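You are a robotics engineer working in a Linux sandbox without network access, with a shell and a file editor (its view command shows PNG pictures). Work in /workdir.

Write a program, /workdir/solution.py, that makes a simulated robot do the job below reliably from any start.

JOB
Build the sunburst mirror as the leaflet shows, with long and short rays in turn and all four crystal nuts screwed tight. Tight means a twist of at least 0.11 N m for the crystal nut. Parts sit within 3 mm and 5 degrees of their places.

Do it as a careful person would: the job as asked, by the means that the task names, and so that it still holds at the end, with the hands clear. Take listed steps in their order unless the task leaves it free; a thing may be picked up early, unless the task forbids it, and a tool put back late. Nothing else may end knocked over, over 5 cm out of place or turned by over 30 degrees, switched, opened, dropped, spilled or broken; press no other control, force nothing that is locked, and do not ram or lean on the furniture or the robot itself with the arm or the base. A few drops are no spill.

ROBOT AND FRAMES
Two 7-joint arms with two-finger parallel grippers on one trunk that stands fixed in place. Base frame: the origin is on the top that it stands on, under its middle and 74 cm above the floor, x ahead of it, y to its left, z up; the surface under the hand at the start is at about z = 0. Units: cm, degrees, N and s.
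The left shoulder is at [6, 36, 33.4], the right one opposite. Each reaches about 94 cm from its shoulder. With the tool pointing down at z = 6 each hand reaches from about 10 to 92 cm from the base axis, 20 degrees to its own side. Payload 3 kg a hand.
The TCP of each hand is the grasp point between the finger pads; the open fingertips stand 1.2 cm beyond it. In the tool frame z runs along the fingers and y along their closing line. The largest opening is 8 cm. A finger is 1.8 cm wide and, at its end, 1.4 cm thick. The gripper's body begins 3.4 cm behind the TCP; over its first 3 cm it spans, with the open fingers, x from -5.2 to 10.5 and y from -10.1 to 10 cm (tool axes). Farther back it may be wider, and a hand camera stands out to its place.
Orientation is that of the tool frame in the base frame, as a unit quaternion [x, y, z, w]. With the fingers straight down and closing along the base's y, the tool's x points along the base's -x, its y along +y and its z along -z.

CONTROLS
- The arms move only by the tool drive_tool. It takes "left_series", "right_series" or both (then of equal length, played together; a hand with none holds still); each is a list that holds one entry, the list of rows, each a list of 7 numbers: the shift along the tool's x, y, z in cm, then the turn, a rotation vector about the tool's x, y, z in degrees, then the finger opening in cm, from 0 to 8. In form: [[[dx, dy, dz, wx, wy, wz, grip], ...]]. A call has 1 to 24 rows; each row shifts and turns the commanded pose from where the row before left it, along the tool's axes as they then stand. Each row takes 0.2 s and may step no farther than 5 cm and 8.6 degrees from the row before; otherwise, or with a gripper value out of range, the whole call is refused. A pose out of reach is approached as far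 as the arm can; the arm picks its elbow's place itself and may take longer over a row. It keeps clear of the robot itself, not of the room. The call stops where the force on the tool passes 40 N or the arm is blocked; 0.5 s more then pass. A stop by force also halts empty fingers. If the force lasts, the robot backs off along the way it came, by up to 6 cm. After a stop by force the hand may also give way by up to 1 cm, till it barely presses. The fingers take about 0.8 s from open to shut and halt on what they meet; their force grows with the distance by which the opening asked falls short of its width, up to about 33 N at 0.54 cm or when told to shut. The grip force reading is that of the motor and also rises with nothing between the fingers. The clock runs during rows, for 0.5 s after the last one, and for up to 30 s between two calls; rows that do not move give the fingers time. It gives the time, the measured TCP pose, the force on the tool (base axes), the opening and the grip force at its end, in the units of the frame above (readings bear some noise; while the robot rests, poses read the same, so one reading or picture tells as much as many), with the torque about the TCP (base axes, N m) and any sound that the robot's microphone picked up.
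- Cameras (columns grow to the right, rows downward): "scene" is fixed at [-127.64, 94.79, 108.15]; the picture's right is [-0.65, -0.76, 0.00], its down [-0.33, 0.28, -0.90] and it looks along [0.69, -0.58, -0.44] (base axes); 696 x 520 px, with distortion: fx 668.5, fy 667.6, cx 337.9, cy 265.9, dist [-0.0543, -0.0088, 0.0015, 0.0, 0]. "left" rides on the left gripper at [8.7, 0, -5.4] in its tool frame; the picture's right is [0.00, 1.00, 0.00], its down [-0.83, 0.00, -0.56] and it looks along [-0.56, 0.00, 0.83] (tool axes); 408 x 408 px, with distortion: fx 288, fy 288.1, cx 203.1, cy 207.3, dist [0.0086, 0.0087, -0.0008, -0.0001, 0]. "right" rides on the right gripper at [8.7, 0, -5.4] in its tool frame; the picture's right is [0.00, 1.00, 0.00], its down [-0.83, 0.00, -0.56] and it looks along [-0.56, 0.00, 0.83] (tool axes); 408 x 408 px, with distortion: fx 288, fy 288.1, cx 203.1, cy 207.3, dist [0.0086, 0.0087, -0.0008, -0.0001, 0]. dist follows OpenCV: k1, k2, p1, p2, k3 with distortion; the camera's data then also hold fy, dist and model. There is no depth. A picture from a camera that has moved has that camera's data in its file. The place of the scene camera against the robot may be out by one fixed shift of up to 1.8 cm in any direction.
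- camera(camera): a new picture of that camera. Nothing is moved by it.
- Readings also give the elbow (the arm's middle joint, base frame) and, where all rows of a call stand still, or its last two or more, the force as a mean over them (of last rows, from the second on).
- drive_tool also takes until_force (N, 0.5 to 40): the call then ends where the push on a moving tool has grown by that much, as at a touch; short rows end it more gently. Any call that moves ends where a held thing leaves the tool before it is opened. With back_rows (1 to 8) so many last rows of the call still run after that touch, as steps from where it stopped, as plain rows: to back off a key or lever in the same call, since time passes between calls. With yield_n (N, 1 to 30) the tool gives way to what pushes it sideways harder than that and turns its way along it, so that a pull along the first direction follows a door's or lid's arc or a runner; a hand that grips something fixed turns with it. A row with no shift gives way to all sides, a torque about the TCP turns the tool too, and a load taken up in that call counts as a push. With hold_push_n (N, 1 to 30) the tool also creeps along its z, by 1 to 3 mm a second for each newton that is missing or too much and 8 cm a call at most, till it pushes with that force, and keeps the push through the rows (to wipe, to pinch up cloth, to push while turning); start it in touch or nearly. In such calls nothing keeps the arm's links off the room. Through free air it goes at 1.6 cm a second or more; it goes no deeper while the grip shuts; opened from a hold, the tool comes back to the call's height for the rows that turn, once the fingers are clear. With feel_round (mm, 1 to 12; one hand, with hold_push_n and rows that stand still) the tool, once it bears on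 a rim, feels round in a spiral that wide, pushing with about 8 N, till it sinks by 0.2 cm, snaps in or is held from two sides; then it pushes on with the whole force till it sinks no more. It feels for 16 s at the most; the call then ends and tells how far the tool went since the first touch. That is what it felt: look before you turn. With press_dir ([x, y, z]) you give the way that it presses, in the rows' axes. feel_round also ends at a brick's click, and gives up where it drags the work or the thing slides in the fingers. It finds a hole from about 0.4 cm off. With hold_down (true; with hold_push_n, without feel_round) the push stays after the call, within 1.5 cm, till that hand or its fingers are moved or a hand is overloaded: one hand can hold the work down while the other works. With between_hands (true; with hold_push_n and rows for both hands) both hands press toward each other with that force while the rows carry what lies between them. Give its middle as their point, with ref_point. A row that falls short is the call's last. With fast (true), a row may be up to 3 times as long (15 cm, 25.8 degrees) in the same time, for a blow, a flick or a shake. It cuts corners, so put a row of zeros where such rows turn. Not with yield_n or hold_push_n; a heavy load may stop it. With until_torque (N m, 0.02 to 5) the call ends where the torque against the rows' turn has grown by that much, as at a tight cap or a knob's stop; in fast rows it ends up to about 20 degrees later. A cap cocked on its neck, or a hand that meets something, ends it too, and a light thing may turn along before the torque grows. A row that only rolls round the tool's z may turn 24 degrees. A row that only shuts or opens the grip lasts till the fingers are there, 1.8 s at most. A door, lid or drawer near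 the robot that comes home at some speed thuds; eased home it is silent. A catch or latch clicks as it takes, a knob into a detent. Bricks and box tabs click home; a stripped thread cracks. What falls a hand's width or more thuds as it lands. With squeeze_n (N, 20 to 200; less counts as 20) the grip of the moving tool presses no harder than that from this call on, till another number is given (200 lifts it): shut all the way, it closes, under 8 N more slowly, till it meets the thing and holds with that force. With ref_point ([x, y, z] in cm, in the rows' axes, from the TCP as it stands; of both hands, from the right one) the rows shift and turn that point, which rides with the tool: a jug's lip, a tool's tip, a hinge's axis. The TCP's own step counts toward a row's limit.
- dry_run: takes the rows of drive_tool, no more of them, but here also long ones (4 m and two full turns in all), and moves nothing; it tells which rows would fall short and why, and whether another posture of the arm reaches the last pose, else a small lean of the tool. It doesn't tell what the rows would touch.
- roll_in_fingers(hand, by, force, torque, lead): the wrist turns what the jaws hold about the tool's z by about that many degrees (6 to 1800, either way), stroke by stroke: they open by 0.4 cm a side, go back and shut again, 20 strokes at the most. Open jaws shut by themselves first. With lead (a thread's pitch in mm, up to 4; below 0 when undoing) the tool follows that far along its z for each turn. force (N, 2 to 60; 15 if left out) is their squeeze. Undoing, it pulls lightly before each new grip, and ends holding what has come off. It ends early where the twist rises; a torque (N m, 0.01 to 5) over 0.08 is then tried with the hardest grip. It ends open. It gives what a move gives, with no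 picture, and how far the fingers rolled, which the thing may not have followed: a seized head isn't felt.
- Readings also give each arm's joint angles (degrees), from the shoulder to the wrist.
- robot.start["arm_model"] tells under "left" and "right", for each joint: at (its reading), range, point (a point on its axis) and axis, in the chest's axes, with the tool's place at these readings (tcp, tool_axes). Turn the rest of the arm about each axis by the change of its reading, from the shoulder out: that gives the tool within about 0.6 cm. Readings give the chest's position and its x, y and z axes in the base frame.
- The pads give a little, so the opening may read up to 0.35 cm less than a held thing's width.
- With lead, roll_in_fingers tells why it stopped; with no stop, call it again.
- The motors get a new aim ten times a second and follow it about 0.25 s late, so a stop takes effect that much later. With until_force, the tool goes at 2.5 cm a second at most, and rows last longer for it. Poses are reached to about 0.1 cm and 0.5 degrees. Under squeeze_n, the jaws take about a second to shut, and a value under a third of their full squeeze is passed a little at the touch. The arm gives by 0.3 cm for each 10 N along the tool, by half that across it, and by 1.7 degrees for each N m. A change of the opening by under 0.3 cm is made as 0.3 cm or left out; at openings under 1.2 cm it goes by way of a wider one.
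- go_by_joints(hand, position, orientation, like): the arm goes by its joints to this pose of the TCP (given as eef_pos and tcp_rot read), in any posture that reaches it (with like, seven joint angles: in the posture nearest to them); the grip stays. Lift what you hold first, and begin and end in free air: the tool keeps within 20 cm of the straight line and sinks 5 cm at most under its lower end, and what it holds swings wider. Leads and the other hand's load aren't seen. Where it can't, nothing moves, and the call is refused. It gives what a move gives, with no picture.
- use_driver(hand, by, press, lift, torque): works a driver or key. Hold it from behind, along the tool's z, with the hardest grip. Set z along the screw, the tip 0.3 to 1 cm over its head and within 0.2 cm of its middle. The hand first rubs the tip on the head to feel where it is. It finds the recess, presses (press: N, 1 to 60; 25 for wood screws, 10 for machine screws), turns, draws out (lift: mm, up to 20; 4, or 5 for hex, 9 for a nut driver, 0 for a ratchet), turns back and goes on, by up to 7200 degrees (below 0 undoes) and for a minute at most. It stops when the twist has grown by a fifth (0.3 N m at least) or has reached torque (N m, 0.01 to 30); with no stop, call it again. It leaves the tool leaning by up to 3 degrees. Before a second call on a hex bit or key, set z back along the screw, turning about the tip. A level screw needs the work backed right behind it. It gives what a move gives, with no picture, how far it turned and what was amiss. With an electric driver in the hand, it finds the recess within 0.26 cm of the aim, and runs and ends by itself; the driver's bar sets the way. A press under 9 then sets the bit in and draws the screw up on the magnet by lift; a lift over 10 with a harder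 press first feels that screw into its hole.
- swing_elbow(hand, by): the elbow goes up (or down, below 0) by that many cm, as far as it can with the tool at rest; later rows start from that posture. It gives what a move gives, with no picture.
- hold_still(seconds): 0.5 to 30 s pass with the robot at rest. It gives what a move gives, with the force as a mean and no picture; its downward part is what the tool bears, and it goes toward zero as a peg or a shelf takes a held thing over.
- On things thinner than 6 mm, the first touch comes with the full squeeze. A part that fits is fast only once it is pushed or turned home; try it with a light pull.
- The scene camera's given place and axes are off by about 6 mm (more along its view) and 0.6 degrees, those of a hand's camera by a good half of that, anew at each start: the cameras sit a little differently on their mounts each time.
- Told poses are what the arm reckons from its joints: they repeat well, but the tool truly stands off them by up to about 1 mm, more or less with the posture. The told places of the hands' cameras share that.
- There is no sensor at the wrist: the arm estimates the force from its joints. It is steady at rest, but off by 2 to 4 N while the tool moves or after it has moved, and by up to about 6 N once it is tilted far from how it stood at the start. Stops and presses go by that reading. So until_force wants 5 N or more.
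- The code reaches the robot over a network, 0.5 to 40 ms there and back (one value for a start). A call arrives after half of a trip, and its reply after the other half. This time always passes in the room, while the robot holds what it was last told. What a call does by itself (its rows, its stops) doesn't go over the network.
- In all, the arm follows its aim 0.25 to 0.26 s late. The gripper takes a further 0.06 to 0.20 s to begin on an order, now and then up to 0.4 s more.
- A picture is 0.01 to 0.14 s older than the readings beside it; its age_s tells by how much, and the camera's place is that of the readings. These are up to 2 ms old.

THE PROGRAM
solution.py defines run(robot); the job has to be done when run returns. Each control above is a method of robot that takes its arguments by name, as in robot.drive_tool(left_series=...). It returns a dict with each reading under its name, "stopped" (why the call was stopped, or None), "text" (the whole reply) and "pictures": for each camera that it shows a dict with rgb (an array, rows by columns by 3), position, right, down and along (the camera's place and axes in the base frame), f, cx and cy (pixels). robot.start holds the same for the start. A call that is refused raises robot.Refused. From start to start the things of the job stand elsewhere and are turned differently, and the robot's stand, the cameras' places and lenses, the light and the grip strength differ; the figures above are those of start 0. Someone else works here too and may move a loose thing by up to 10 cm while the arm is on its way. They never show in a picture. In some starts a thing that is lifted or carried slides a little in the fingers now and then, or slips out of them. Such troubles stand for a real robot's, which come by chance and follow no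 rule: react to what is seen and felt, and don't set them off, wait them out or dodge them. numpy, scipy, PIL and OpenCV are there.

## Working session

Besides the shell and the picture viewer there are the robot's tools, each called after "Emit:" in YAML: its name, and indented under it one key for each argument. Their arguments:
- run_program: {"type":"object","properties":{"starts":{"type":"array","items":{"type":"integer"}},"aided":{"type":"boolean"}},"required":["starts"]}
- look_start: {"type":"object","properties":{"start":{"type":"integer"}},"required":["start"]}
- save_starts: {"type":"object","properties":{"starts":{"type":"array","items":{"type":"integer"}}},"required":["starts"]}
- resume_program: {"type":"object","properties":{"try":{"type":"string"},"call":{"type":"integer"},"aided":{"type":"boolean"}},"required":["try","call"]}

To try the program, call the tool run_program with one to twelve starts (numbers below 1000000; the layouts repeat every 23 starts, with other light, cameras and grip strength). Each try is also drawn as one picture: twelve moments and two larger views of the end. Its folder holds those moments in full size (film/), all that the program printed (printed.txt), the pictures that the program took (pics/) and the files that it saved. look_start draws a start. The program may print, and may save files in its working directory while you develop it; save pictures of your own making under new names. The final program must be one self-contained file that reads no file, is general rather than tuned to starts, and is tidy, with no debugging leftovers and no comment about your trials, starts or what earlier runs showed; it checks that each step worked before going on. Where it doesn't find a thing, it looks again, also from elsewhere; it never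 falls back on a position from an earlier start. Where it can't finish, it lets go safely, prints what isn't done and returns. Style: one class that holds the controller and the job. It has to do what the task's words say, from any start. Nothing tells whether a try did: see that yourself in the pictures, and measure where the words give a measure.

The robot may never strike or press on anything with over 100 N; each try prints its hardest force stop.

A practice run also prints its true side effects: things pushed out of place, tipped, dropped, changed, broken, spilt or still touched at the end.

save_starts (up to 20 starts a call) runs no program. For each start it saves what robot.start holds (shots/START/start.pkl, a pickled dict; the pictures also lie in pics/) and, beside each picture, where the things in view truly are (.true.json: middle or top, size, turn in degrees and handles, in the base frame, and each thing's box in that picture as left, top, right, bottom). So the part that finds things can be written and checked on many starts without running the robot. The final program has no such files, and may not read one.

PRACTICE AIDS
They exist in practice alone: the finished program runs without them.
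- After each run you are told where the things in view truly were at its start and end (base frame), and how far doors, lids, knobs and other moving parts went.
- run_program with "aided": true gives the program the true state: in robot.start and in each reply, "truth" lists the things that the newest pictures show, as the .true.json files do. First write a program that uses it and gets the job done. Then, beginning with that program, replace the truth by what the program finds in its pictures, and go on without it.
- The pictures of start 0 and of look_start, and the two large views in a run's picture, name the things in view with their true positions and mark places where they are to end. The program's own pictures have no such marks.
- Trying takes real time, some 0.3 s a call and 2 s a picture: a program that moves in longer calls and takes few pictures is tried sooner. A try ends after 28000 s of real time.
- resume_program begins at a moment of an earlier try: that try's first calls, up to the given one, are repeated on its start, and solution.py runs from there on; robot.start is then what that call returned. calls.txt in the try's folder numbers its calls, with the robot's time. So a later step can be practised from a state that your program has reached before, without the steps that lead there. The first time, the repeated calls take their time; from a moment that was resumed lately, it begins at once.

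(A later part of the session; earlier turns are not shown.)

```bash
cd /workdir && cat ev.py && cat L.sh && cat dev/wrap.py && python ev.py 017_start49 017_start25 017_start35 | cut -c1-200
```

```text
"""short event list of a run: only the unusual things"""
import sys,re
for r in sys.argv[1:]:
    print('==',r);out=[]
    for l in open(f'runs/{r}/dev.log'):
        l=re.sub(' +',' ',l.strip());t=l.split(' ')[0]
        m=re.match(r'[\d.]+ (<?\w+)(.*)',l)
        if m and m[1] in('park','search','draw_out','slide_disc','find_disc','survey','rise','free_up','add','tighten','turn_over'):
            out.append(m[1][:5]+('' if m[1]!='add' else m[2][1])+'@%d'%float(t))
        elif m and m[1][0]=='<' and m[2].startswith(' False') and m[1] not in('<pick','<line_up'): out.append('!'+m[1][1:8])
        elif 'passed its limit' in l: out.append('F'+re.search(r'limit at (\d+)',l)[1])
        elif 'blocked' in l: out.append('BLK')
    print(re.sub(r'(add\w@\d+ )(?:add\w@\d+ )+(add\w@\d+)',r'\1.. \2',' '.join(out)))
#!/bin/bash
# L.sh RUN t0 t1 [width]
sed -E 's/ +/ /g; s/-0\. /0 /g; s/ 0\. / 0 /g' runs/$1/dev.log | awk -v a=$2 -v b=$3 '$1+0>=a&&$1+0<=b' | cut -c1-${4:-190}


# ================= development wrapper =================
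import pickle, time, traceback, os
np.set_printoptions(precision=2, suppress=True, linewidth=200)
LOG = open('dev.log', 'w'); VIEWS = []; JOB = [None]; DEPTH = [0]
def say(*a):
    j = JOB[0]
    print('%6.1f' % j.reading['time'], '  ' * DEPTH[0] + ' '.join(str(x) for x in a), file=LOG, flush=True)
def P(T): return '(%.2f,%.2f,%.2f y%.1f t%.1f)' % (*T[:3, 3], yaw_of(T), tilt_of(T))
def S(x):
    if isinstance(x, np.ndarray) and x.shape == (4, 4): return P(x)
    if isinstance(x, SimpleNamespace): return '%s%s' % (x.kind, P(x.pose)) if hasattr(x, 'kind') else 'v%s' % getattr(x, 'number', '?')
    if isinstance(x, np.ndarray) and x.size > 20: return 'arr'
    if isinstance(x, (list, tuple)): return '[' + ' '.join(map(S, x[:8])) + ']'
    return str(x)
def trace(name):
    f = getattr(SunburstBuilder, name)
    def g(self, *a, **k):
        say(name, *map(S, a)); DEPTH[0] += 1; t = time.process_time()
        try: r = f(self, *a, **k)
        finally: DEPTH[0] -= 1
        t = time.process_time() - t
        if r is not None and r is not True or t > 9: say('<' + name, S(r), 'cpu%.0f' % t)
        return r
    setattr(SunburstBuilder, name, g)
for n in TRACED:
    if hasattr(SunburstBuilder, n): trace(n)
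_call = SunburstBuilder.call
def call(self, control, **k):
    _call(self, control, **k); r = self.reading; s = self.side; JOB[0].calls += 1
    note = r['stopped'] or ''
    if control not in ('drive_tool', 'go_by_joints', 'hold_still', 'swing_elbow') or 'out of reach' in r['text'] or k.get('feel_round'):
        note += ' | ' + ' '.join(l for l in r['text'].split('\n') if not l.startswith(('left_', 'right_', 'chest', 'head', 'time', 'right joints', 'left joints')))
    say('.%d %s' % (JOB[0].calls, control[:5]), len(k[s + '_series'][0]) if control == 'drive_tool' else '', P(self.hand), 'w%.2f' % self.width, 'F', r[s + '_force'], 'T', r[s + '_wrist_torque'][2], 'q', np.round(r[s + '_joint angles']).astype(int)[[1, 2, 3, 6]], note)
SunburstBuilder.call = call
_look = SunburstBuilder.look
def look(self):
    v = _look(self); v.number = len(VIEWS); JOB[0].calls += 1
    VIEWS.append(dict(pic=PIC[0]['pictures'][self.side], hand=v.hand, opening=v.opening, mount=self.mount, tone=self.tone, fits=[], truth=PIC[0].get('truth'), time=self.reading['time'],
                      held=self.held and SimpleNamespace(**vars(self.held)), disc=self.disc and self.disc.pose, fitted=[SimpleNamespace(**vars(p)) for p in self.fitted], loose=[SimpleNamespace(**vars(p)) for p in self.loose]))
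    say('look v%d' % v.number, )
    return v
SunburstBuilder.look = look
_fit = fit_edges
def fit_edges(views, kind, start, *a, **k):
    f = _fit(views, kind, start, *a, **k); who = sys._getframe(1).f_code.co_name
    if who not in ('fit_rough', 'calibrate') or sys._getframe(2).f_code.co_name in ('<genexpr>', 'calibrate_close') and (who == 'calibrate' or a[0][5] == 8):
        say('fit', kind, 'q%.2f n%d' % (f.quality, f.count), 'd', offset(start, f.pose), P(f.pose), '' if f.mount is None else offset(np.eye(4), f.mount))
        for v in views: VIEWS[v.number]['fits'].append((kind, f.pose, f.quality, who))
    return f
import sys
PIC = [None]
def checkpoint(job, name):
    state = {k: v for k, v in vars(job).items() if k not in ('robot', 'reading')}
    pickle.dump(state, open('state_%s_%d.pkl' % (name, job.calls), 'wb')); say('CHECKPOINT', name, job.calls)
def run(robot):
    class Proxy:
        def __getattr__(s, n): return getattr(robot, n)
        def camera(s, **k): PIC[0] = robot.camera(**k); return PIC[0]
    job = SunburstBuilder.__new__(SunburstBuilder)
    if RESUME:
        vars(job).update(pickle.loads(RESUME)); job.robot = Proxy(); job.reading = robot.start
    else:
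        job.__init__(Proxy()); job.calls = 0
    JOB[0] = job
    try: main(job)
    except Exception:
        say(traceback.format_exc()); print(traceback.format_exc().strip().split('\n')[-1][:120])
    finally:
        print('t', job.reading['time'], 'fitted', len(job.fitted), 'cpu %.0f' % time.process_time())
        pickle.dump(VIEWS, open('views.pkl', 'wb'))
        if job.ground is not None: checkpoint(job, 'end')
== 017_start49
surve@18 searc@172 !recogni park@186 park@203 slide@211 F42 find_@228 slide@233 F99 find_@247
== 017_start25
surve@9 rise@89 park@106 park@122 park@137 park@155 park@172 park@188 slide@196 find_@219 addl@238 .. addl@278 rise@278 addl@308 rise@308 addl@342 addl@360 rise@360 park@383 adds@418 .. adds@479 rise@
== 017_start35
surve@9 rise@95 park@119 searc@123 park@136 searc@156 !recogni park@171 rise@185 park@202 rise@215 park@232 rise@245 park@264 searc@269 park@282 slide@290 find_@317 addl@337 addl@362 rise@362 addl@391
```

```bash
cd /workdir && cat src/a_geometry.py src/b_kit.py src/d_map.py src/e_arm.py
```

```text
"""Build the sunburst mirror with one arm and its hand camera.

The arm nearest to the backing disc does the work. It calibrates its camera on
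the disc, surveys the table, slides the disc to a spot where the whole sunburst
is within reach, and then follows the leaflet: long rays, short rays, mirror,
bezel, nuts. Every part is looked at before it is taken, in the hand, and after
it has been put in.

Lengths are in cm and angles in degrees. Poses are 4 x 4 matrices. The "hand
frame" has its origin at the TCP, z up the fingers, y along their closing line
and x pointing away from the camera.
"""
import itertools
from types import SimpleNamespace

import cv2
import numpy as np
from scipy import ndimage
from scipy.spatial import KDTree
from scipy.spatial.transform import Rotation

# ------------------------------------------------------------------ geometry

HAND_TO_TOOL = np.diag([-1.0, 1.0, -1.0, 1.0])


def pose(x=0.0, y=0.0, z=0.0, yaw=0.0, pitch=0.0, roll=0.0):
    matrix = np.eye(4)
    matrix[:3, :3] = Rotation.from_euler("ZYX", [yaw, pitch, roll], degrees=True).as_matrix()
    matrix[:3, 3] = x, y, z
    return matrix


def nudge(step):
    """Pose from a shift and a rotation vector."""
    matrix = np.eye(4)
    matrix[:3, :3] = cv2.Rodrigues(np.radians(np.asarray(step[3:6], float)))[0]
    matrix[:3, 3] = step[:3]
    return matrix


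def offset(start, end):
    """Shift and rotation vector that lead from one pose to another, in the first one's axes."""
    matrix = np.linalg.solve(start, end)
    return np.r_[matrix[:3, 3], Rotation.from_matrix(matrix[:3, :3]).as_rotvec(degrees=True)]


def raised(matrix, height):
    return pose(z=height) @ matrix


def levelled(matrix, z=0.0):
    return pose(*matrix[:2, 3], z, yaw_of(matrix))


def carry(matrix, points):
    return np.asarray(points) @ matrix[:3, :3].T + matrix[:3, 3]


def yaw_of(matrix):
    return np.degrees(np.arctan2(matrix[1, 0], matrix[0, 0]))


def tilt_of(matrix):
    return np.degrees(np.arccos(np.clip(matrix[2, 2], -1, 1)))


def distance(one, other):
    """Horizontal distance between two poses."""
    return np.linalg.norm(one[:2, 3] - other[:2, 3])


def is_near(one, other, length, angle):
    step = offset(one, other)
    return np.linalg.norm(step[:3]) <= length and np.linalg.norm(step[3:]) <= angle


def wrap(angle, period=360.0):
    return (angle + period / 2) % period - period / 2


def ring(radius, z, count=24, x=0.0, y=0.0, phase=0.0):
    angles = np.radians(phase + np.arange(count) * 360 / count)
    return np.stack([x + radius * np.cos(angles), y + radius * np.sin(angles), np.full(count, z)], 1)


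def box(xs, ys, zs):
    return np.array(list(itertools.product(xs, ys, zs)), float)


def prism(profile, count=24, x=0.0, y=0.0, phase=0.0):
    """Corners of a turned body, given as (radius, z) pairs."""
    return np.vstack([ring(radius, z, count, x, y, phase) for radius, z in profile])


# ----------------------------------------------------- the parts of the kit

PLATE_RADIUS, PLATE_TOP = 10.2, 0.59
HUB_RADIUS, HUB_TOP = 4.05, 1.93
SLOT_HALF_WIDTH, WEDGE_RADIUS, WEDGE_TOP = 0.773, 6.6, 1.34
PIN_CIRCLE = 5.3
STUD_CIRCLE, STUD_RADIUS, STUD_TOP = 5.7, 0.25, 3.48
STUD_ANGLES = (15, 105, 195, 285)
RAY_START, RAY_END, RAY_HALF_WIDTH, RAY_TOP, RAY_HOLE = -1.09, 4.39, 0.7, 1.2, 0.335
GEM_AT = {"long ray": 9.9, "short ray": 6.9}
GEM_COLOUR = {"long ray": "pink", "short ray": "blue"}
FLANGE_RADIUS, FLANGE_TOP, RIM_INNER, RIM_OUTER, RIM_TOP = 5.37, 0.3, 4.07, 4.32, 1.62
BEZEL_INNER, BEZEL_FLOOR, BEZEL_HOLE, WALL_INNER, WALL_OUTER, WALL_TOP = 4.55, 0.4, 0.35, 6.8, 7.12, 1.58
NUT_CONE = ((0.94, 0.0), (0.6, 1.2))
NUT_CRYSTAL = ((0.65, 1.2), (1.17, 1.68), (1.17, 2.5), (0.62, 3.1))
THREAD_PITCH, THREAD_LENGTH = 0.08, 0.45
KIT = {"long ray": 6, "short ray": 6, "mirror": 1, "bezel": 1, "nut": 4}
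LEAFLET_WIDTH, LEAFLET_SLOPE, LEAFLET_TOP = 42.0, 1.9, 28.0


def without(parts, *left_out):
    return [part for part in parts if not any(part is other for other in left_out)]


def stud_at(angle):
    return pose(yaw=angle) @ pose(x=STUD_CIRCLE)


def solids(kind):
    """Convex bodies, as corner lists, that together hold a part."""
    if kind in GEM_AT:
        gem = GEM_AT[kind]
        return [box((RAY_START, RAY_END), (-RAY_HALF_WIDTH, RAY_HALF_WIDTH), (0, RAY_TOP)),
                np.vstack([box([RAY_END], (-0.6, 0.6), (0, 0.6)), box([gem], (-0.3, 0.3), (0, 0.4))]),
                prism(((0.78, 0.4), (0.78, 0.8), (0.4, 1.1)), 8, x=gem)]
    if kind == "mirror":
        return [prism(((FLANGE_RADIUS, 0), (FLANGE_RADIUS, FLANGE_TOP), (RIM_OUTER, RIM_TOP)))]
    if kind == "bezel":
        return [prism(((WALL_OUTER + 0.1, 0), (WALL_OUTER + 0.1, WALL_TOP)), 36)]
    if kind == "nut":
        return [prism(NUT_CONE, 16), prism(NUT_CRYSTAL, 8)]
    return [prism(((PLATE_RADIUS, 0), (PLATE_RADIUS, PLATE_TOP)), 36),
            prism(((WEDGE_RADIUS + 0.1, 0), (WEDGE_RADIUS + 0.1, HUB_TOP)))] + [
        carry(stud_at(angle), prism(((STUD_RADIUS, 0), (STUD_RADIUS, STUD_TOP)), 8)) for angle in STUD_ANGLES]


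# An edge is an array of rows (point, tangent). The functions below give the
# edges of a part that show well from the point "eye", all in the part's frame.

def line_edge(start, end, count):
    start, end = np.array(start, float), np.array(end, float)
    points = start + (np.arange(count)[:, None] + 0.5) / count * (end - start)
    return np.hstack([points, np.tile(end - start, (count, 1))])


def round_edge(radius, z, count, x=0.0, y=0.0):
    """A circle that runs anticlockwise; a negative radius makes it run clockwise."""
    points = ring(abs(radius), z, count, x, y)
    return np.hstack([points, np.cross([0, 0, np.sign(radius)], points - [x, y, z])])


def brink(edge, eye):
    """That share of a level edge whose side face, to its right, is turned away from the eye."""
    return edge[(np.cross(edge[:, 3:], [0, 0, 1]) * (eye - edge[:, :3])).sum(1) < 0]


def front(edge, eye):
    return edge[(np.cross(edge[:, 3:], [0, 0, 1]) * (eye - edge[:, :3])).sum(1) > 0]


def outline(corners, eye, spacing=0.25):
    """Silhouette of a convex body."""
    axes = np.linalg.svd((corners.mean(0) - eye)[None])[2]
    seen = (corners - eye) @ axes.T
    hull = corners[cv2.convexHull(np.float32(seen[:, 1:] / seen[:, :1]), returnPoints=False)[:, 0]]
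    return np.vstack([line_edge(start, end, max(1, round(np.linalg.norm(end - start) / spacing)))
                      for start, end in zip(hull, np.roll(hull, -1, 0))])


def moved(edge, place):
    return np.hstack([carry(place, edge[:, :3]), edge[:, 3:] @ place[:3, :3].T])


def disc_edges(eye):
    edges = [brink(round_edge(PLATE_RADIUS, PLATE_TOP, 120), eye), round_edge(HUB_RADIUS, HUB_TOP, 96)]
    wedge = np.vstack([line_edge([4.4, SLOT_HALF_WIDTH, WEDGE_TOP], [6.4, SLOT_HALF_WIDTH, WEDGE_TOP], 5),
                       line_edge([6.4, -SLOT_HALF_WIDTH, WEDGE_TOP], [4.4, -SLOT_HALF_WIDTH, WEDGE_TOP], 5)])
    back = line_edge([WEDGE_RADIUS, -0.75, WEDGE_TOP], [WEDGE_RADIUS, 0.75, WEDGE_TOP], 4)
    slot = np.vstack([wedge, moved(back, pose(yaw=15))])
    return np.vstack(edges + [brink(moved(slot, pose(yaw=angle)), eye) for angle in range(0, 360, 30)])


def stud_edges(eye):
    profile = (STUD_RADIUS, STUD_TOP - 0.9), (STUD_RADIUS, STUD_TOP - 0.14), (STUD_RADIUS - 0.09, STUD_TOP)
    edge = outline(prism(profile, 12), eye, 0.12)
    return edge[edge[:, 2] > STUD_TOP - 0.85]


def ray_edges(kind, eye):
    half, top = RAY_HALF_WIDTH, RAY_TOP
    ends = [line_edge([RAY_START, half - 0.1, z], [RAY_START, 0.1 - half, z], 6) for z in (top, 0)]
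    gem = round_edge(0.75, 0.7, 16, x=GEM_AT[kind])
    return np.vstack([line_edge([RAY_START, -half, top], [RAY_END, -half, top], 18),
                      line_edge([RAY_END, half, top], [RAY_START, half, top], 18),
                      ends[0], front(ends[1], eye), round_edge(-RAY_HOLE, top, 16),
                      gem[gem[:, 0] > GEM_AT[kind] - 0.4]])


def mirror_edges(eye):
    flange = round_edge(FLANGE_RADIUS, FLANGE_TOP, 72)
    hidden = np.linalg.norm((flange[:, :3] + (eye - flange[:, :3]) * (RIM_TOP - FLANGE_TOP)
                             / (eye[2] - FLANGE_TOP))[:, :2], axis=1) < RIM_OUTER + 0.15
    return np.vstack([flange[~hidden], front(round_edge(FLANGE_RADIUS, 0.0, 72), eye),
                      brink(round_edge(RIM_OUTER, RIM_TOP, 72), eye),
                      brink(round_edge(-RIM_INNER, RIM_TOP, 72), eye)])


def bezel_edges(eye):
    floor = np.vstack([round_edge(-BEZEL_INNER, BEZEL_FLOOR, 90), front(round_edge(-BEZEL_INNER, 0.0, 90), eye)]
                      + [round_edge(-BEZEL_HOLE, BEZEL_FLOOR, 14, *stud_at(angle)[:2, 3]) for angle in STUD_ANGLES])
    rise = (WALL_TOP - floor[:, 2:3]) / (eye[2] - floor[:, 2:3])
    hidden = np.linalg.norm((floor[:, :3] + (eye - floor[:, :3]) * rise)[:, :2], axis=1) > WALL_INNER - 0.05
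    return np.vstack([floor[~hidden], brink(round_edge(WALL_OUTER, WALL_TOP, 120), eye),
                      brink(round_edge(-WALL_INNER, WALL_TOP, 120), eye)])


def nut_edges(eye):
    cone, crystal = (outline(corners, eye, 0.2) for corners in solids("nut"))
    rise = (1.7 - cone[:, 2:3]) / (eye[2] - cone[:, 2:3])
    hidden = np.linalg.norm((cone[:, :3] + (eye - cone[:, :3]) * rise)[:, :2], axis=1) < 1.2
    return np.vstack([cone[~hidden], crystal[crystal[:, 2] > 1.6]])


def edges_of(kind, eye):
    if kind in GEM_AT:
        return ray_edges(kind, eye)
    return dict(disc=disc_edges, stud=stud_edges, mirror=mirror_edges, bezel=bezel_edges, nut=nut_edges)[kind](eye)


# ---------------------------------------------------------------- the height map

CELL, TALL = 0.25, 99.0
MAP_CORNER, MAP_SHAPE = np.array([-25.0, -130.0]), (460, 1040)


def map_points(z=0.0):
    rows, columns = np.indices(MAP_SHAPE)
    return np.stack([MAP_CORNER[0] + rows * CELL, MAP_CORNER[1] + columns * CELL, np.full(MAP_SHAPE, z)], -1)


def map_cells(points):
    cells = np.clip(np.round((np.asarray(points)[..., :2] - MAP_CORNER) / CELL), 0, np.array(MAP_SHAPE) - 1)
    return cells[..., 0].astype(int), cells[..., 1].astype(int)


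def carve_heights(views, parts):
    """Upper bounds on the height of everything but the parts: space is free where the table shows through it."""
    masks = []
    for view in views:
        free = ((view.maps["table"] > 0.3) | covered(view, placed_solids(parts), 6)) & view.clear
        free = cv2.medianBlur(np.uint8(free), 5)
        _, labels, stats, _ = cv2.connectedComponentsWithStats(free)
        masks.append((free > 0) & (stats[labels, cv2.CC_STAT_AREA] > 2500))
    heights = np.full(MAP_SHAPE, TALL)
    for z in (0, 1, 2, 3, 4, 5, 6, 8, 10, 12, 14, 17, 20):
        unknown = heights == TALL
        points = map_points(z)[unknown]
        free = np.any([sample(mask, project(view, points)) > 0.9 for view, mask in zip(views, masks)], 0)
        heights[unknown] = np.where(free, z, TALL)
    heights = cv2.morphologyEx(heights, cv2.MORPH_OPEN, np.ones((3, 3), np.uint8))
    for leaflet in find_leaflets(heights):
        heights = lean_leaflet(heights, leaflet)
    return heights


def with_robot(heights, bases):
    """Draw in the robot's mast, which looks like the table, and the bases of its arms."""
    x, y, _ = map_points().transpose(2, 0, 1)
    for base in bases:
        away = np.hypot(x - base[0, 3], y - base[1, 3])
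        heights = np.where((away < 11) & (x > base[0, 3] - 2), np.minimum(heights, 2), heights)
        heights[away < 8.25] = 14
        heights[away < 6] = TALL
    heights[np.hypot(np.maximum(x, 0), y) < 5.5] = 10
    heights[np.hypot(np.maximum(x + 2, 0), y) < 3] = TALL
    return heights


def find_leaflets(heights):
    """Poses of the middles of the leaflets' feet: straight edges of their width with bare table before them."""
    taken, half = np.float32(heights > 0), LEAFLET_WIDTH / 2
    span = np.linspace(1 - half, half - 1, 21)
    behind, before = box((0.8, 2.0, 5.0), span, [0]), box((-0.8, -1.6), span, [0])
    beside = box((1.0, 2.0), (-half - 0.8, half + 0.8), [0])
    border = map_points()[cv2.morphologyEx(taken, cv2.MORPH_GRADIENT, np.ones((2, 2))) > 0]
    border = border[(border[:, 0] > 30) & (border[:, 0] < 65)]
    candidates = []
    for yaw in range(-30, 31, 2):
        inside, ahead, aside = (taken[map_cells(border[:, None] + carry(pose(yaw=yaw), points))].mean(1)
                                for points in (behind, before, beside))
        score = inside - ahead - 0.05 * aside
        candidates += [(score[index], yaw, border[index]) for index in np.flatnonzero(score > 0.88)]
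    leaflets = []
    for _, yaw, middle in sorted(candidates, key=lambda candidate: -candidate[0]):
        foot = pose(*middle, yaw)
        if all(distance(foot, other) > half for other in leaflets):
            edge = carry(np.linalg.inv(foot), border)
            edge = edge[(abs(edge[:, 0]) < 1.2) & (abs(edge[:, 1]) < half - 3)]
            slope, depth = np.polyfit(edge[:, 1], edge[:, 0], 1)
            leaflets.append(foot @ pose(x=depth - CELL / 2, yaw=-np.degrees(slope)))
    return leaflets


def lean_leaflet(heights, leaflet):
    """A leaflet leans back, which leaves room above its foot that no view from the front can prove."""
    depth, side, _ = carry(np.linalg.inv(leaflet), map_points()).transpose(2, 0, 1)
    sheet = (depth > -1) & (depth < 22) & (abs(side) < LEAFLET_WIDTH / 2 + 2) & (heights > 0)
    return np.where(sheet, np.clip(depth * LEAFLET_SLOPE + 0.8, 0, LEAFLET_TOP), heights)


def with_parts(heights, parts):
    heights = heights.copy()
    for corners in placed_solids(parts):
        rows, columns = map_cells(corners)
        window = heights[rows.min():rows.max() + 1, columns.min():columns.max() + 1]
        mask = cv2.fillConvexPoly(np.zeros(window.shape, np.uint8), cv2.convexHull(
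            np.int32(np.stack([columns - columns.min(), rows - rows.min()], 1))), 1) > 0
        window[mask] = np.maximum(window[mask], corners[:, 2].max())
    return heights


def grown(heights, margin):
    return cv2.dilate(heights, disk(margin / CELL))


def room_around(taken):
    """For each cell of the map, the distance to the nearest one that is taken."""
    return cv2.distanceTransform(np.uint8(~taken), cv2.DIST_L2, 5) * CELL


# ------------------------------------------------------------------- the arm

WRIST_STRETCH = 17.0    # how much farther than its last joint the hand turns when the elbow helps
WRIST = prism(((9, 17), (9, 28)), 12)


def arm_model(start, side):
    model, chest = start["arm_model"][side], pose(*start["chest position"])
    chest[:3, :3] = np.array(start["chest axes"]).T
    axes = np.array(model["axis"]) @ chest[:3, :3].T
    axes /= np.linalg.norm(axes, axis=1, keepdims=True)
    tool = pose(*model["tcp"])
    tool[:3, :3] = np.array(model["tool_axes"]).T
    points = carry(chest, model["point"])
    return SimpleNamespace(at=np.array(model["at"]), limits=np.array(model["range"]), points=points, axes=axes,
                           hand=chest @ tool @ HAND_TO_TOOL, base=pose(*points[0, :2]), sense=np.sign(axes[0, 2]))


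def forward(arm, joints):
    """The hand's pose and the joints' points and axes."""
    turn, shift, points, axes = np.eye(3), np.zeros(3), [], []
    for point, axis, angle in zip(arm.points, arm.axes, np.radians(joints - arm.at)):
        points.append(turn @ point + shift)
        axes.append(turn @ axis)
        turn = turn @ cv2.Rodrigues(axis * angle)[0]
        shift = points[-1] - turn @ point
    hand = np.eye(4)
    hand[:3, :3], hand[:3, 3] = turn @ arm.hand[:3, :3], turn @ arm.hand[:3, 3] + shift
    return hand, np.array(points), np.array(axes)


def polar(arm, hand):
    """A hand's pose as (radius, bearing, z, yaw against the bearing, pitch, roll) about the arm's base."""
    x, y, z = hand[:3, 3] - arm.base[:3, 3]
    yaw, pitch, roll = Rotation.from_matrix(hand[:3, :3]).as_euler("ZYX", degrees=True)
    bearing, middle = np.degrees(np.arctan2(y, x)), -arm.sense * arm.limits[6].mean()
    return np.array([np.hypot(x, y), bearing, z, middle + wrap(yaw - bearing - middle), pitch, roll])


def from_polar(arm, radius, bearing, z, yaw=0.0, pitch=0.0, roll=0.0):
    return arm.base @ pose(yaw=bearing) @ pose(radius, 0, z, yaw, pitch, roll)


def solve_joints(arm, hand):
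    """Joint angles with the elbow upright that bring the hand to a pose, or None."""
    radius, bearing, _, yaw, _, _ = polar(arm, hand)
    joints = np.array([arm.sense * bearing, radius - 20, 0, np.clip(200 - 1.5 * radius, 60, 165), 0, 35,
                       -arm.sense * yaw])
    for _ in range(25):
        reached, points, axes = forward(arm, joints)
        miss = np.r_[hand[:3, 3] - reached[:3, 3], 20 * cv2.Rodrigues(hand[:3, :3] @ reached[:3, :3].T)[0][:, 0]]
        if np.linalg.norm(miss) < 0.02:
            slack = np.array([-3, -3, 0, -4, -3, -3, WRIST_STRETCH + 1])
            return joints if (abs(joints - arm.limits.mean(1)) <= np.ptp(arm.limits, axis=1) / 2 + slack).all() else None
        slopes = np.vstack([np.cross(axes, reached[:3, 3] - points).T, 20 * axes.T]) * [1, 1, 0, 1, 1, 1, 1]
        step = np.degrees(slopes.T @ np.linalg.solve(slopes @ slopes.T + 0.5 * np.eye(6), miss))
        joints = joints + step * min(1, 25 / abs(step).max())
    return None


def hand_points(opening):
    """Points on the outside of the hand."""
    fingers = box((-0.9, 0, 0.9), opening / 2 + np.array([0, 0.7, 1.4]), [-1.2])
    shanks = box((-1.0, 1.0), [opening / 2 + 2.6], [2.5])
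    return np.vstack([fingers, fingers * [1, -1, 1], shanks, shanks * [1, -1, 1],
                      box((-3.0, 0, 3.0), np.linspace(-10, 10, 11), (3.5, 9.5)),
                      box((-10.5, -8.5, -6.5, 5.2), (-2.2, 0, 2.2), (3.5, 8.5)),
                      ring(5.5, 13, 8)])


def wrist_points(arm, hand):
    """Points in space around the wrist, which stands off from the hand toward the arm's base."""
    outward = (hand[:3, 3] - arm.base[:3, 3]) * [1, 1, 0]
    return carry(hand, WRIST) - 3 * outward / np.linalg.norm(outward)


def underside(kind):
    """Points on the bottom of a part."""
    if kind in GEM_AT:
        return box(np.linspace(RAY_START, GEM_AT[kind] + 0.8, 12), (-0.7, 0.7), [0])
    radius = max(abs(corners[:, 0]).max() for corners in solids(kind))
    return np.vstack([ring(radius, 0, 8 + 4 * round(radius)), ring(radius / 2, 0, 12)])


def footprint(part):
    return carry(part.pose, underside(part.kind))


def runs_into(points, part, margin):
    """Whether some of the points come within a margin of a part that lies on the table."""
    low = points[points[:, 2] < max(corners[:, 2].max() for corners in solids(part.kind)) + 0.3]
    return len(low) > 0 and KDTree(footprint(part)[:, :2]).query(low[:, :2])[0].min() < margin


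def straight(start, end, step=1.0):
    """Poses along a straight move, without its start."""
    change = offset(start, end)
    count = int(max(np.linalg.norm(change[:3]) / step, np.linalg.norm(change[3:]) / (4 * step))) + 1
    return [start @ nudge(change * (index + 1) / count) for index in range(count)]


def through(*stops, step=1.0):
    """Poses along straight moves through stops, without the first."""
    return [place for start, end in zip(stops, stops[1:]) for place in straight(start, end, step)]


def swing(arm, stops):
    """Poses along a move round the arm's base through polar stops, without its start."""
    path = []
    for start, end in zip(stops, stops[1:]):
        size = abs(end - start) * [1, max(start[0], end[0]) / 57, 1, 0.3, 0.3, 0.3]
        if size.max() > 1e-6:
            path += [from_polar(arm, *stop) for stop in np.linspace(start, end, int(np.linalg.norm(size)) + 2)[1:]]
    return path
```

```bash
cd /workdir && cat src/c_vision.py; cat dev/vw.py
```

```text
# -------------------------------------------------------------------- vision

def make_view(picture, hand, opening):
    """A picture with its camera's data, its colour features and a mask of what the fingers leave clear."""
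    left, _, right = np.linalg.svd(np.array([picture["right"], picture["down"], picture["along"]], float).T)
    told = pose(*picture["position"])
    told[:3, :3] = left @ right
    rgb = np.asarray(picture["rgb"], np.float32)
    red, green, blue = np.log(cv2.GaussianBlur(rgb, (0, 0), 1.0) + 4).transpose(2, 0, 1)
    sharp = cv2.GaussianBlur(rgb, (0, 0), 0.7)
    grey = sharp.mean(2, keepdims=True)
    view = SimpleNamespace(told=told, camera=told, hand=hand, opening=opening, size=rgb.shape[:2],
                           focal=np.array([picture["f"], picture.get("fy", picture["f"])]),
                           centre=np.array([picture["cx"], picture["cy"]]),
                           distortion=picture.get("dist", (0, 0, 0, 0, 0)),
                           image=grey + 2 * (sharp - grey),
                           tones=np.dstack([blue - red, green - (red + blue) / 2, green]))
    set_mount(view, np.eye(4))
    return view


def set_mount(view, error):
    view.camera = view.told @ error
    view.clear = ~covered(view, [carry(view.hand, corners) for corners in finger_solids(view.opening)], 4)


def finger_solids(opening):
    half = opening / 2
    tip = box((-1.0, 1.0), (half - 0.1, half + 1.45), (-1.25, 1.0))
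    shank = np.vstack([box((-1.0, 1.0), (half + 0.6, half + 1.7), [0.6]),
                       box((-1.3, 1.3), (half + 0.6, half + 3.3), [3.6])])
    return [corners * [1, side, 1] for corners in (tip, shank) for side in (1, -1)]


def project(view, points):
    seen = (np.asarray(points) - view.camera[:3, 3]) @ view.camera[:3, :3]
    depth = np.maximum(seen[..., 2], 1e-3)
    x, y = np.clip(seen[..., 0] / depth, -3, 3), np.clip(seen[..., 1] / depth, -3, 3)
    k1, k2, p1, p2, k3 = view.distortion
    square = np.minimum(x * x + y * y, 1.5)
    gain = 1 + square * (k1 + square * (k2 + square * k3))
    return np.stack([x * gain + 2 * p1 * x * y + p2 * (square + 2 * x * x),
                     y * gain + p1 * (square + 2 * y * y) + 2 * p2 * x * y], -1) * view.focal + view.centre


def in_frame(view, pixels, margin):
    return ((pixels > margin) & (pixels < np.array(view.size)[::-1] - margin)).all(-1)


def sample(image, pixels, outside=0.0):
    """Interpolated values of an image at an array of pixel positions."""
    flat = np.float32(pixels).reshape(-1, 2)
    padded = np.vstack([flat, np.zeros((1000 - len(flat) % 1000, 2), np.float32)]).reshape(-1, 1000, 2)
    values = cv2.remap(np.float32(image), padded, None, cv2.INTER_LINEAR, borderValue=(outside,) * 4)
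    return values.reshape(-1, *image.shape[2:])[:len(flat)].reshape(np.shape(pixels)[:-1] + image.shape[2:])


def disk(radius):
    return cv2.getStructuringElement(cv2.MORPH_ELLIPSE, (2 * round(radius) + 1,) * 2)


def covered(view, bodies, margin=0):
    """Mask of the pixels on which convex bodies lie."""
    mask = np.zeros(view.size, np.uint8)
    for corners in bodies:
        cv2.fillConvexPoly(mask, cv2.convexHull(np.int32(project(view, corners).round())), 1)
    return cv2.dilate(mask, disk(margin)) > 0


def placed_solids(parts):
    return [carry(part.pose, corners) for part in parts for corners in solids(part.kind)]


def table_tone(views):
    """The commonest colour in pictures that look down on the table."""
    tones = np.vstack([view.tones[::3, ::3][view.clear[::3, ::3]] for view in views])
    tones = tones[tones[:, 0] > np.percentile(tones[:, 0], 95) - 0.1]
    return np.median(tones, 0)


def ramp(values, zero, one):
    return np.clip((values - zero) / (one - zero), 0, 1)


def classify(view, tone):
    """Give a view maps, from 0 to 1, of the colours that matter, as they differ from the table's.

    Silver and crystal may mirror the table, so "filled" also takes in what is hemmed by sharp edges.
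    """
    blueness, greenness, light = (view.tones - np.float32(tone)).transpose(2, 0, 1)
    blue = ramp(blueness, 0.1, 0.22)
    solid = np.maximum.reduce([ramp(blueness, -0.075, -0.135), blue, ramp(abs(greenness), 0.05, 0.1)])
    if (solid < 0.2).mean() > 0.05:
        light = light - np.median(light[solid < 0.2])
    pink = ramp(greenness, -0.17, -0.27)
    warm = ramp(blueness, -0.3, -0.45) * (1 - pink)
    grey = solid * (1 - warm) * (1 - pink) * (1 - blue)
    slope = np.linalg.norm(np.hypot(*np.gradient(cv2.GaussianBlur(view.image, (0, 0), 0.7), axis=(0, 1))), axis=2)
    grain = np.percentile(slope, 35)
    outlined = cv2.morphologyEx(ramp(slope, 3 * grain + 2, 4 * grain + 5), cv2.MORPH_CLOSE,
                                disk(0.7 * view.focal[0] / view.camera[2, 3]))
    filled = np.maximum(solid, cv2.erode(outlined, disk(2)))
    view.maps = dict(table=1 - solid, solid=solid, bare=1 - filled, filled=filled, blue=blue, pink=pink, warm=warm,
                     grey=grey, dark=grey * ramp(light, -0.1, -0.35))


def colour_at(view, colour, points, hidden=None):
    """Values of a colour map at points in space; NaN where they can't be seen."""
    visible = view.clear if hidden is None else view.clear & ~hidden
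    return sample(np.where(visible, view.maps[colour], np.nan), project(view, points), np.nan)


def share(values, axis=-1):
    """Mean of the values that were seen; 0 where fewer than half were."""
    seen = np.isfinite(values)
    return np.where(seen.mean(axis) >= 0.5, np.nansum(values, axis) / np.maximum(seen.sum(axis), 1), 0)


def ground_grid(view, z, cell, reach=36.0):
    """Points of a level grid around the spot that the camera looks at."""
    eye, along = view.camera[:3, 3], view.camera[:3, 2]
    middle = eye + along * (z - eye[2]) / along[2]
    steps = np.arange(-1, 1, cell / min(reach, 1.1 * eye[2] + 4)) * min(reach, 1.1 * eye[2] + 4)
    return np.stack(np.broadcast_arrays(middle[0] + steps[:, None], middle[1] + steps[None], z), -1)


def ring_share(values, inner, outer, cell):
    """For each cell of a grid, the mean over a ring around it, where half of the ring was seen."""
    steps = np.arange(-int(outer / cell) - 1, int(outer / cell) + 2) * cell
    radius = np.hypot(steps[:, None], steps[None])
    kernel = np.float32((radius >= inner) & (radius <= outer))
    kernel /= kernel.sum()
    seen = cv2.filter2D(np.float32(np.isfinite(values)), -1, kernel, borderType=cv2.BORDER_CONSTANT)
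    total = cv2.filter2D(np.nan_to_num(values), -1, kernel, borderType=cv2.BORDER_CONSTANT)
    return np.where(seen > 0.5, total / np.maximum(seen, 0.5), 0)


def peaks(score, least, apart):
    """Indices of the local maxima of a grid, best first."""
    score, found = score.copy(), []
    while score.max() > least and len(found) < 30:
        row, column = np.unravel_index(score.argmax(), score.shape)
        found.append((row, column))
        score[max(0, row - apart):row + apart + 1, max(0, column - apart):column + apart + 1] = -np.inf
    return found


# Round parts are told by the colours of rings around their middle: (colour,
# inner radius, outer radius, least share). Each list begins with the height.
RING_PATTERNS = {
    "disc": (0.5, ("dark", 7.8, 9.8, 0.45), ("table", 10.8, 12.0, 0.35), ("solid", 0, 9.8, 0.75),
             ("warm", 2.5, 6.2, 0.25)),
    "mirror": (0.7, ("warm", 4.0, 5.1, 0.7), ("table", 5.9, 6.8, 0.55), ("solid", 0, 3.3, 0.55)),
    "bezel": (0.8, ("warm", 5.0, 6.9, 0.3), ("solid", 5.0, 6.9, 0.8), ("table", 0, 3.7, 0.7),
              ("table", 7.9, 8.8, 0.5)),
    "nut": (2.1, ("filled", 0, 0.85, 0.7), ("grey", 0, 0.85, 0.2), ("table", 1.45, 2.0, 0.55),
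            ("bare", 1.7, 2.5, 0.45)),
}


def find_round(view, kind, hidden=None):
    """Rough poses of round parts of one kind."""
    z, *pattern = RING_PATTERNS[kind]
    cell = 0.125 if kind == "nut" else 0.2
    grid = ground_grid(view, z, cell)
    score, good = 0, True
    for colour, inner, outer, least in pattern:
        part = ring_share(colour_at(view, colour, grid, hidden), inner, outer, cell)
        score, good = score + part, good & (part > least)
    return [pose(*grid[index][:2]) for index in peaks(score * good, 0.1, int(pattern[0][2] * 2 / cell))]


def find_rays(view, kind):
    """Rough poses of rays: a gem of the right colour, with a bar of the right length leading from it."""
    cell, gem = 0.125, GEM_AT[kind]
    grid = ground_grid(view, 0.7, cell)
    colour = colour_at(view, GEM_COLOUR[kind], grid)
    score = ring_share(colour, 0.35, 0.8, cell) - ring_share(colour, 1.2, 1.7, cell)
    along = np.linspace(RAY_START + 0.3, gem - 1.2, 24)
    bar = box(along, (-0.15, 0.15), [0.7]) - [gem, 0, 0]
    flanks = np.vstack([box(along, (-1.5, 1.5), [0.6]), box([RAY_START - 1.0], np.linspace(-0.5, 0.5, 12), [0.6])])
    flanks -= [gem, 0, 0]
    yaws = np.arange(0, 360, 1.5)
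    turns = Rotation.from_euler("z", yaws[:, None], degrees=True).as_matrix().transpose(0, 2, 1)
    found = []
    for index in peaks(score, 0.2, 10):
        middle = grid[index] * [1, 1, 0]
        filled, solid, warm = (share(colour_at(view, colour, middle + bar @ turns)) for colour in ("filled", "solid", "warm"))
        beside, fringe = (share(colour_at(view, colour, middle + flanks @ turns)) for colour in ("solid", "filled"))
        gold = warm if kind == "long ray" else -warm
        fit = filled + 0.25 * solid + 0.5 * gold - 0.25 * (beside + fringe)
        best = ndimage.uniform_filter1d(fit, 7, mode="wrap").argmax()
        if filled[best] > 0.7 and gold[best] > -0.4 and beside[best] < 0.45:
            found.append(pose(*middle[:2], 0, yaws[best]) @ pose(x=-gem))
    return found


def edge_profiles(view, edges, place, steps, hidden):
    """Strength of the picture's edges across a model's edges: (usable, pixels, normals, strengths)."""
    points = carry(place, edges[:, :3])
    pixels = project(view, points)
    tangents = project(view, points + 0.01 * edges[:, 3:] @ place[:3, :3].T) - pixels
    normals = tangents[:, ::-1] * [1, -1] / np.maximum(np.linalg.norm(tangents, axis=1, keepdims=True), 1e-9)
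    visible = view.clear if hidden is None else view.clear & ~hidden
    usable = (sample(visible, pixels) > 0.99) & in_frame(view, pixels, 6)
    line = pixels[:, None] + normals[:, None] * steps[:, None]
    change = sample(view.image, line + 0.7 * normals[:, None]) - sample(view.image, line - 0.7 * normals[:, None])
    return usable, pixels, normals, np.linalg.norm(change, axis=-1)


def eye_in(view, place):
    return np.linalg.solve(place, view.camera[:, 3])[:3]


def pixels_per_cm(view, place):
    return view.focal[0] / np.linalg.norm(eye_in(view, place))


def best_match(view, kind, places, hidden=None):
    """Of several poses of a part, the one whose edges show best."""
    scores = []
    for place in places:
        usable, _, _, strength = edge_profiles(view, edges_of(kind, eye_in(view, place)), place,
                                               np.array([-1.0, 0.0, 1.0]), hidden)
        scores.append(np.minimum(strength.max(1), 12 if kind == "nut" else 30)[usable].sum() / (usable.sum() + 5))
    return places[int(np.argmax(scores))]


def match_edges(view, edges, place, reach, hidden):
    """Pair a model's edge points with edges in a picture: (count in view, points, pixels, normals)."""
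    steps = np.arange(-reach - 0.5, reach + 0.75, 0.5)
    usable, pixels, normals, strength = edge_profiles(view, edges, place, steps, hidden)
    before, here, after = strength[:, :-2], strength[:, 1:-1], strength[:, 2:]
    merit = np.where((here >= before) & (here > after) & (here > 5),
                     np.sqrt(here) * (1 - 0.5 * (steps[1:-1] / (reach + 0.5)) ** 2), 0)
    index = np.arange(len(edges)), merit.argmax(1)
    shift = steps[index[1] + 1] + 0.25 * (before - after)[index] / np.minimum((before - 2 * here + after)[index], -1e-6)
    found = usable & (merit[index] > 0)
    return usable.sum(), edges[found, :3], (pixels + normals * shift[:, None])[found], normals[found]


def fit_edges(views, kind, start, spread, reaches=(6, 4, 2.5, 2), hiding=(), riders=(), mount=None):
    """Fit a part's edges to pictures.

    spread says how far the pose may be off along and about the part's own axes. hiding lists bodies that
    may stand in front of it. riders are things that sit on the part, as (kind, seats, hiding). If the camera's
    mount error is given, that is fitted as well. The result holds the pose, the mount error, the count of
    edge points in view and the share of them that were found.
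    """
    spread = np.r_[spread, 0.4, 0.4, 0.8, 0.5, 0.5, 0.5] if mount is not None else np.array(spread, float)
    change = np.zeros(6) if mount is None else np.r_[np.zeros(6), offset(np.eye(4), mount)]
    layers = [(view, name, seats, covered(view, bodies, 2)) for view in views
              for name, seats, bodies in [(kind, [np.eye(4)], hiding), *riders] if seats]

    def settle(values):
        if mount is not None:
            for view in views:
                view.camera = view.told @ nudge(values[6:])
        return start @ nudge(values)

    def misses(values):
        place = settle(values)
        return np.concatenate([((project(view, carry(place, points)) - targets) * normals).sum(1)
                               for view, _, points, targets, normals in matches])

    for reach in reaches:
        place, matches = settle(change), []
        for view, name, seats, hidden in layers:
            edges = np.vstack([moved(edges_of(name, eye_in(view, place @ seat)), seat) for seat in seats])
            matches.append((view, *match_edges(view, edges, place, reach, hidden)))
        for _ in range(4):
            miss = misses(change)
            slopes = np.stack([(misses(change + step) - miss) * 1e3 for step in np.eye(len(change)) * 1e-3], 1)
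            scale = max(0.5, reach / 4)
            weight = 1 / (1 + (miss / scale) ** 2) / (3 * scale) ** 2
            change -= np.linalg.solve(slopes.T @ (slopes * weight[:, None]) + np.diag(spread ** -2.0),
                                      slopes.T @ (miss * weight) + change * spread ** -2.0)
    count = sum(match[1] for match in matches)
    return SimpleNamespace(pose=settle(change), count=count, quality=(abs(misses(change)) < 1.2).sum() / max(count, 10),
                           mount=None if mount is None else nudge(change[6:]))


def first_good(fits):
    """The first of a series of fits that is beyond doubt; failing that, the best. Ties go to the earlier one."""
    best = next(fits)
    while best.quality < 0.85 and (fit := next(fits, None)):
        if fit.quality > best.quality + 0.05:
            best = fit
    return best


TURN_PERIOD = {"disc": 30, "bezel": 90, "nut": 45}


def orient_bezel(view, place):
    """The turn of the bezel at which its holes show, with plain metal instead of crystals on both sides."""
    roughness = np.minimum(np.hypot(*np.gradient(view.image, axis=(0, 1))).sum(2), 25)
    roughness[~view.clear] = np.nan
    rim, plain = ring(BEZEL_HOLE, BEZEL_FLOOR, 12), box((-0.35, 0, 0.35), (-0.85, -0.65, 0.65, 0.85), [BEZEL_FLOOR])
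    turns, scores = [place @ pose(yaw=angle) for angle in np.arange(0, 90, 1.5)], []
    for turned in turns:
        holes = np.array([carry(turned @ stud_at(angle), np.vstack([rim, plain])) for angle in STUD_ANGLES])
        values = sample(roughness, project(view, holes), np.nan)
        scores.append(np.sum(share(values[:, :len(rim)]) - 1.5 * share(values[:, len(rim):])))
    return turns[np.argmax(scores)]


def fit_rough(view, kind, place, hiding=(), height_spread=0.01):
    """Sharpen the rough pose of a part that lies on the table."""
    hidden, scale, reaches = covered(view, hiding, 2), pixels_per_cm(view, place), (3, 2, 2)
    if kind == "nut":
        shifts = box(np.linspace(-0.9, 0.9, 10), np.linspace(-0.9, 0.9, 10), [0])
        place = best_match(view, kind, [place @ pose(*shift) for shift in shifts], hidden)
        reaches = (max(1.2, 0.15 * scale), 1.5, 1.5)
    elif kind in GEM_AT:
        place = fit_edges([view], kind, place, (0.05, 1, 0.01, 0.01, 0.01, 8), (6, 3), hiding).pose
        place = best_match(view, kind, [place @ pose(x=shift) for shift in np.arange(-0.72, 0.73, 0.08)], hidden)
    if kind not in GEM_AT:
        first = reaches[:2] if kind == "nut" else (0.35 * scale + 1, 3)
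        place = fit_edges([view], kind, place, (1, 1, height_spread, 0.01, 0.01, 0.01), first, hiding).pose
    if kind == "bezel":
        place = orient_bezel(view, place)
    elif kind in TURN_PERIOD:
        turns = [place @ pose(yaw=angle) for angle in np.linspace(0, TURN_PERIOD[kind], 15, endpoint=False)]
        place = best_match(view, kind, turns, hidden)
    return fit_edges([view], kind, place, (1, 1, height_spread, 0.01, 0.01, 8), reaches, hiding)


def calibrate(views, place, mount):
    """Fit the camera's mount error and the disc's pose to pictures of the bare disc, taking in one at a time."""
    for count in range(1, len(views) + 1):
        fit = fit_edges(views[:count], "disc", levelled(place), (1, 1, 0.01, 0.01, 0.01, 8), (10, 7, 5, 3, 2, 2),
                        mount=mount)
        place, mount = fit.pose, fit.mount
    return fit


def presence(view, part, others=()):
    """How well a part's shape stands out from the table: 1 at best; None where the view can't tell."""
    bodies = placed_solids([part])
    scale = pixels_per_cm(view, part.pose)
    inside = covered(view, bodies)
    around = covered(view, bodies, round(0.8 * scale) + 1) & ~covered(view, bodies, round(0.2 * scale) + 1)
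    if part.kind == "bezel":
        hole = covered(view, [carry(part.pose, ring(BEZEL_INNER - 0.2, 0.3))])
        inside &= ~hole
        around |= hole & covered(view, [carry(part.pose, ring(WALL_INNER - 0.2, WALL_TOP))])
    visible = view.clear & ~covered(view, placed_solids(others), 2)
    framed = min(in_frame(view, project(view, points), 2).mean() for points in (np.vstack(bodies), footprint(part)))
    if framed < 0.8 or (inside & visible).sum() < 0.7 * inside.sum() or (around & visible).sum() < 20:
        return None
    return view.maps["filled"][inside & visible].mean() - view.maps["solid"][around & visible].mean()


def find_parts(views, kind, others=()):
    """Parts of one kind that lie on the table and agree with all the views."""
    sightings = []
    hiding = placed_solids(others)
    for view in views:
        rough = find_rays(view, kind) if kind in GEM_AT else find_round(view, kind, covered(view, hiding, 1))
        for place in rough:
            if (presence(view, SimpleNamespace(kind=kind, pose=place), others) or 0) > 0.4:
                fit = fit_rough(view, kind, place, hiding)
                part = SimpleNamespace(kind=kind, pose=levelled(fit.pose), quality=fit.quality)
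                part.score = presence(view, part, others) or 0
                sightings.append(part)
    found = []
    for part in sorted(sightings, key=lambda part: -part.quality - part.score):
        if part.quality > 0.5 and all(distance(part.pose, other.pose) > 1.4 for other in found):
            scores = [score for score in (presence(view, part, others) for view in views) if score is not None]
            part.score = np.mean(scores) if scores else 0
            if part.score > 0.6:
                found.append(part)
    return found


def orient_bare_disc(views, place):
    """Of the twelve turns that fit the disc's slots, the one that also fits its studs."""
    turns = [place @ pose(yaw=angle) for angle in range(0, 360, 30)]
    return max(turns, key=lambda turned: sum(stud_feet(view, turned) for view in views))


def stud_feet(view, place):
    """How little of the wedges' brass shows where the studs should stand."""
    feet = carry(place, ring(STUD_CIRCLE, WEDGE_TOP + 0.2, 4, phase=STUD_ANGLES[0]))
    return np.median(sample(view.tones[..., 0], project(view, feet)))


def orient_disc(view, place, fitted):
    """Sharpen a rough pose of the disc. Its rays give the turn; of equal turns, the least is taken."""
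    rays = [part for part in fitted if part.kind in GEM_AT]
    if not rays:
        return orient_bare_disc([view], levelled(fit_rough(view, "disc", place).pose))
    middle = [carry(place, prism(((WALL_OUTER + 0.5, 0), (WALL_OUTER + 0.5, STUD_TOP))))]
    place = fit_edges([view], "disc", place, (1, 1, 0.01, 0.01, 0.01, 0.01), (8, 5, 3), middle).pose
    scores = {}
    for angle in range(-180, 180):
        turned = place @ pose(yaw=angle)
        gems = [share(colour_at(view, GEM_COLOUR[ray.kind],
                                carry(turned @ ray.seat, ring(0.65, 0.8, 8, x=GEM_AT[ray.kind])))) for ray in rays]
        scores[angle] = np.mean(gems) - abs(angle) / 600 + (stud_feet(view, turned) if len(rays) == len(fitted) else 0)
    return levelled(place @ pose(yaw=max(scores, key=scores.get)))

exec(open('dev/off.py').read())
def loadv(run):
    import glob
    d=glob.glob('runs/'+run+'*')[0] if not os.path.isdir('runs/'+run) else 'runs/'+run
    return pickle.load(open(d+'/views.pkl','rb'))
import os
def mk(d):
    v=make_view(d['pic'],d['hand'],d['opening']);set_mount(v,d['mount']);classify(v,d['tone'] if d['tone'] is not None else table_tone([v]));v.rgb=np.asarray(d['pic']['rgb']);v.d=d
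    return v
if __name__=='__main__':
    V=loadv(sys.argv[1]);ims=[];raw='raw' in sys.argv;sc=2
    idx=[int(a) for a in sys.argv[2:] if a.lstrip('-').isdigit()]
    for i in idx:
        v=mk(V[i]);im=draw(v,[] if raw else [(k,P) for k,P,q,w in V[i]['fits']],sc,not raw)
        cv2.putText(im,'v%d'%i,(8,24),0,.8,(255,0,0),2);ims.append(im)
    n=len(ims);mont(ims,'v/a.png',2 if n<=4 else 3 if n<=9 else 4,1 if n<=2 else .75 if n<=4 else .6 if n<=9 else .45)
def loadj(run,name='end'):
    f=sorted(glob.glob('runs/%s/state_%s_*.pkl'%(run,name)))[-1]
    j=SunburstBuilder.__new__(SunburstBuilder);vars(j).update(pickle.load(open(f,'rb')));j.reading={};return j
def sethand(j,T):
    j.reading=dict(j.reading);j.reading[j.side+'_eef_pos']=T[:3,3];j.reading[j.side+'_tcp_rot']=Rotation.from_matrix((T@HAND_TO_TOOL)[:3,:3]).as_quat()
    j.reading[j.side+'_joint angles']=solve_joints(j.arm,T);j.reading[j.side+'_width']=2.4
def P(T): return '(%.2f,%.2f,%.2f y%.1f t%.1f)' % (*T[:3, 3], yaw_of(T), tilt_of(T))
def show_map(j,out='v/a.png',sc=2):
    H=with_parts(j.ground,j.loose+j.assembly())
    im=cv2.applyColorMap(np.uint8(np.clip(np.sqrt(H)*45,0,255)),cv2.COLORMAP_TURBO)[...,::-1].copy();im[H==0]=255;im[H>=TALL]=60
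    im[(H>0)&(j.ground==0)]=(200,0,200)
    if j.spot is not None:
        r,c=map_cells(j.spot[:3,3]);cv2.circle(im,(int(c),int(r)),int(WORK_ROOM/CELL),(0,160,0),1)
    r,c=map_cells(j.arm.base[:3,3]);cv2.circle(im,(int(c),int(r)),4,(255,0,0),-1)
    im=im[60:420,max(0,c-300):c+300][::-1,::-1].copy()
    if out: mont([im],out,1,sc)
    return im
```

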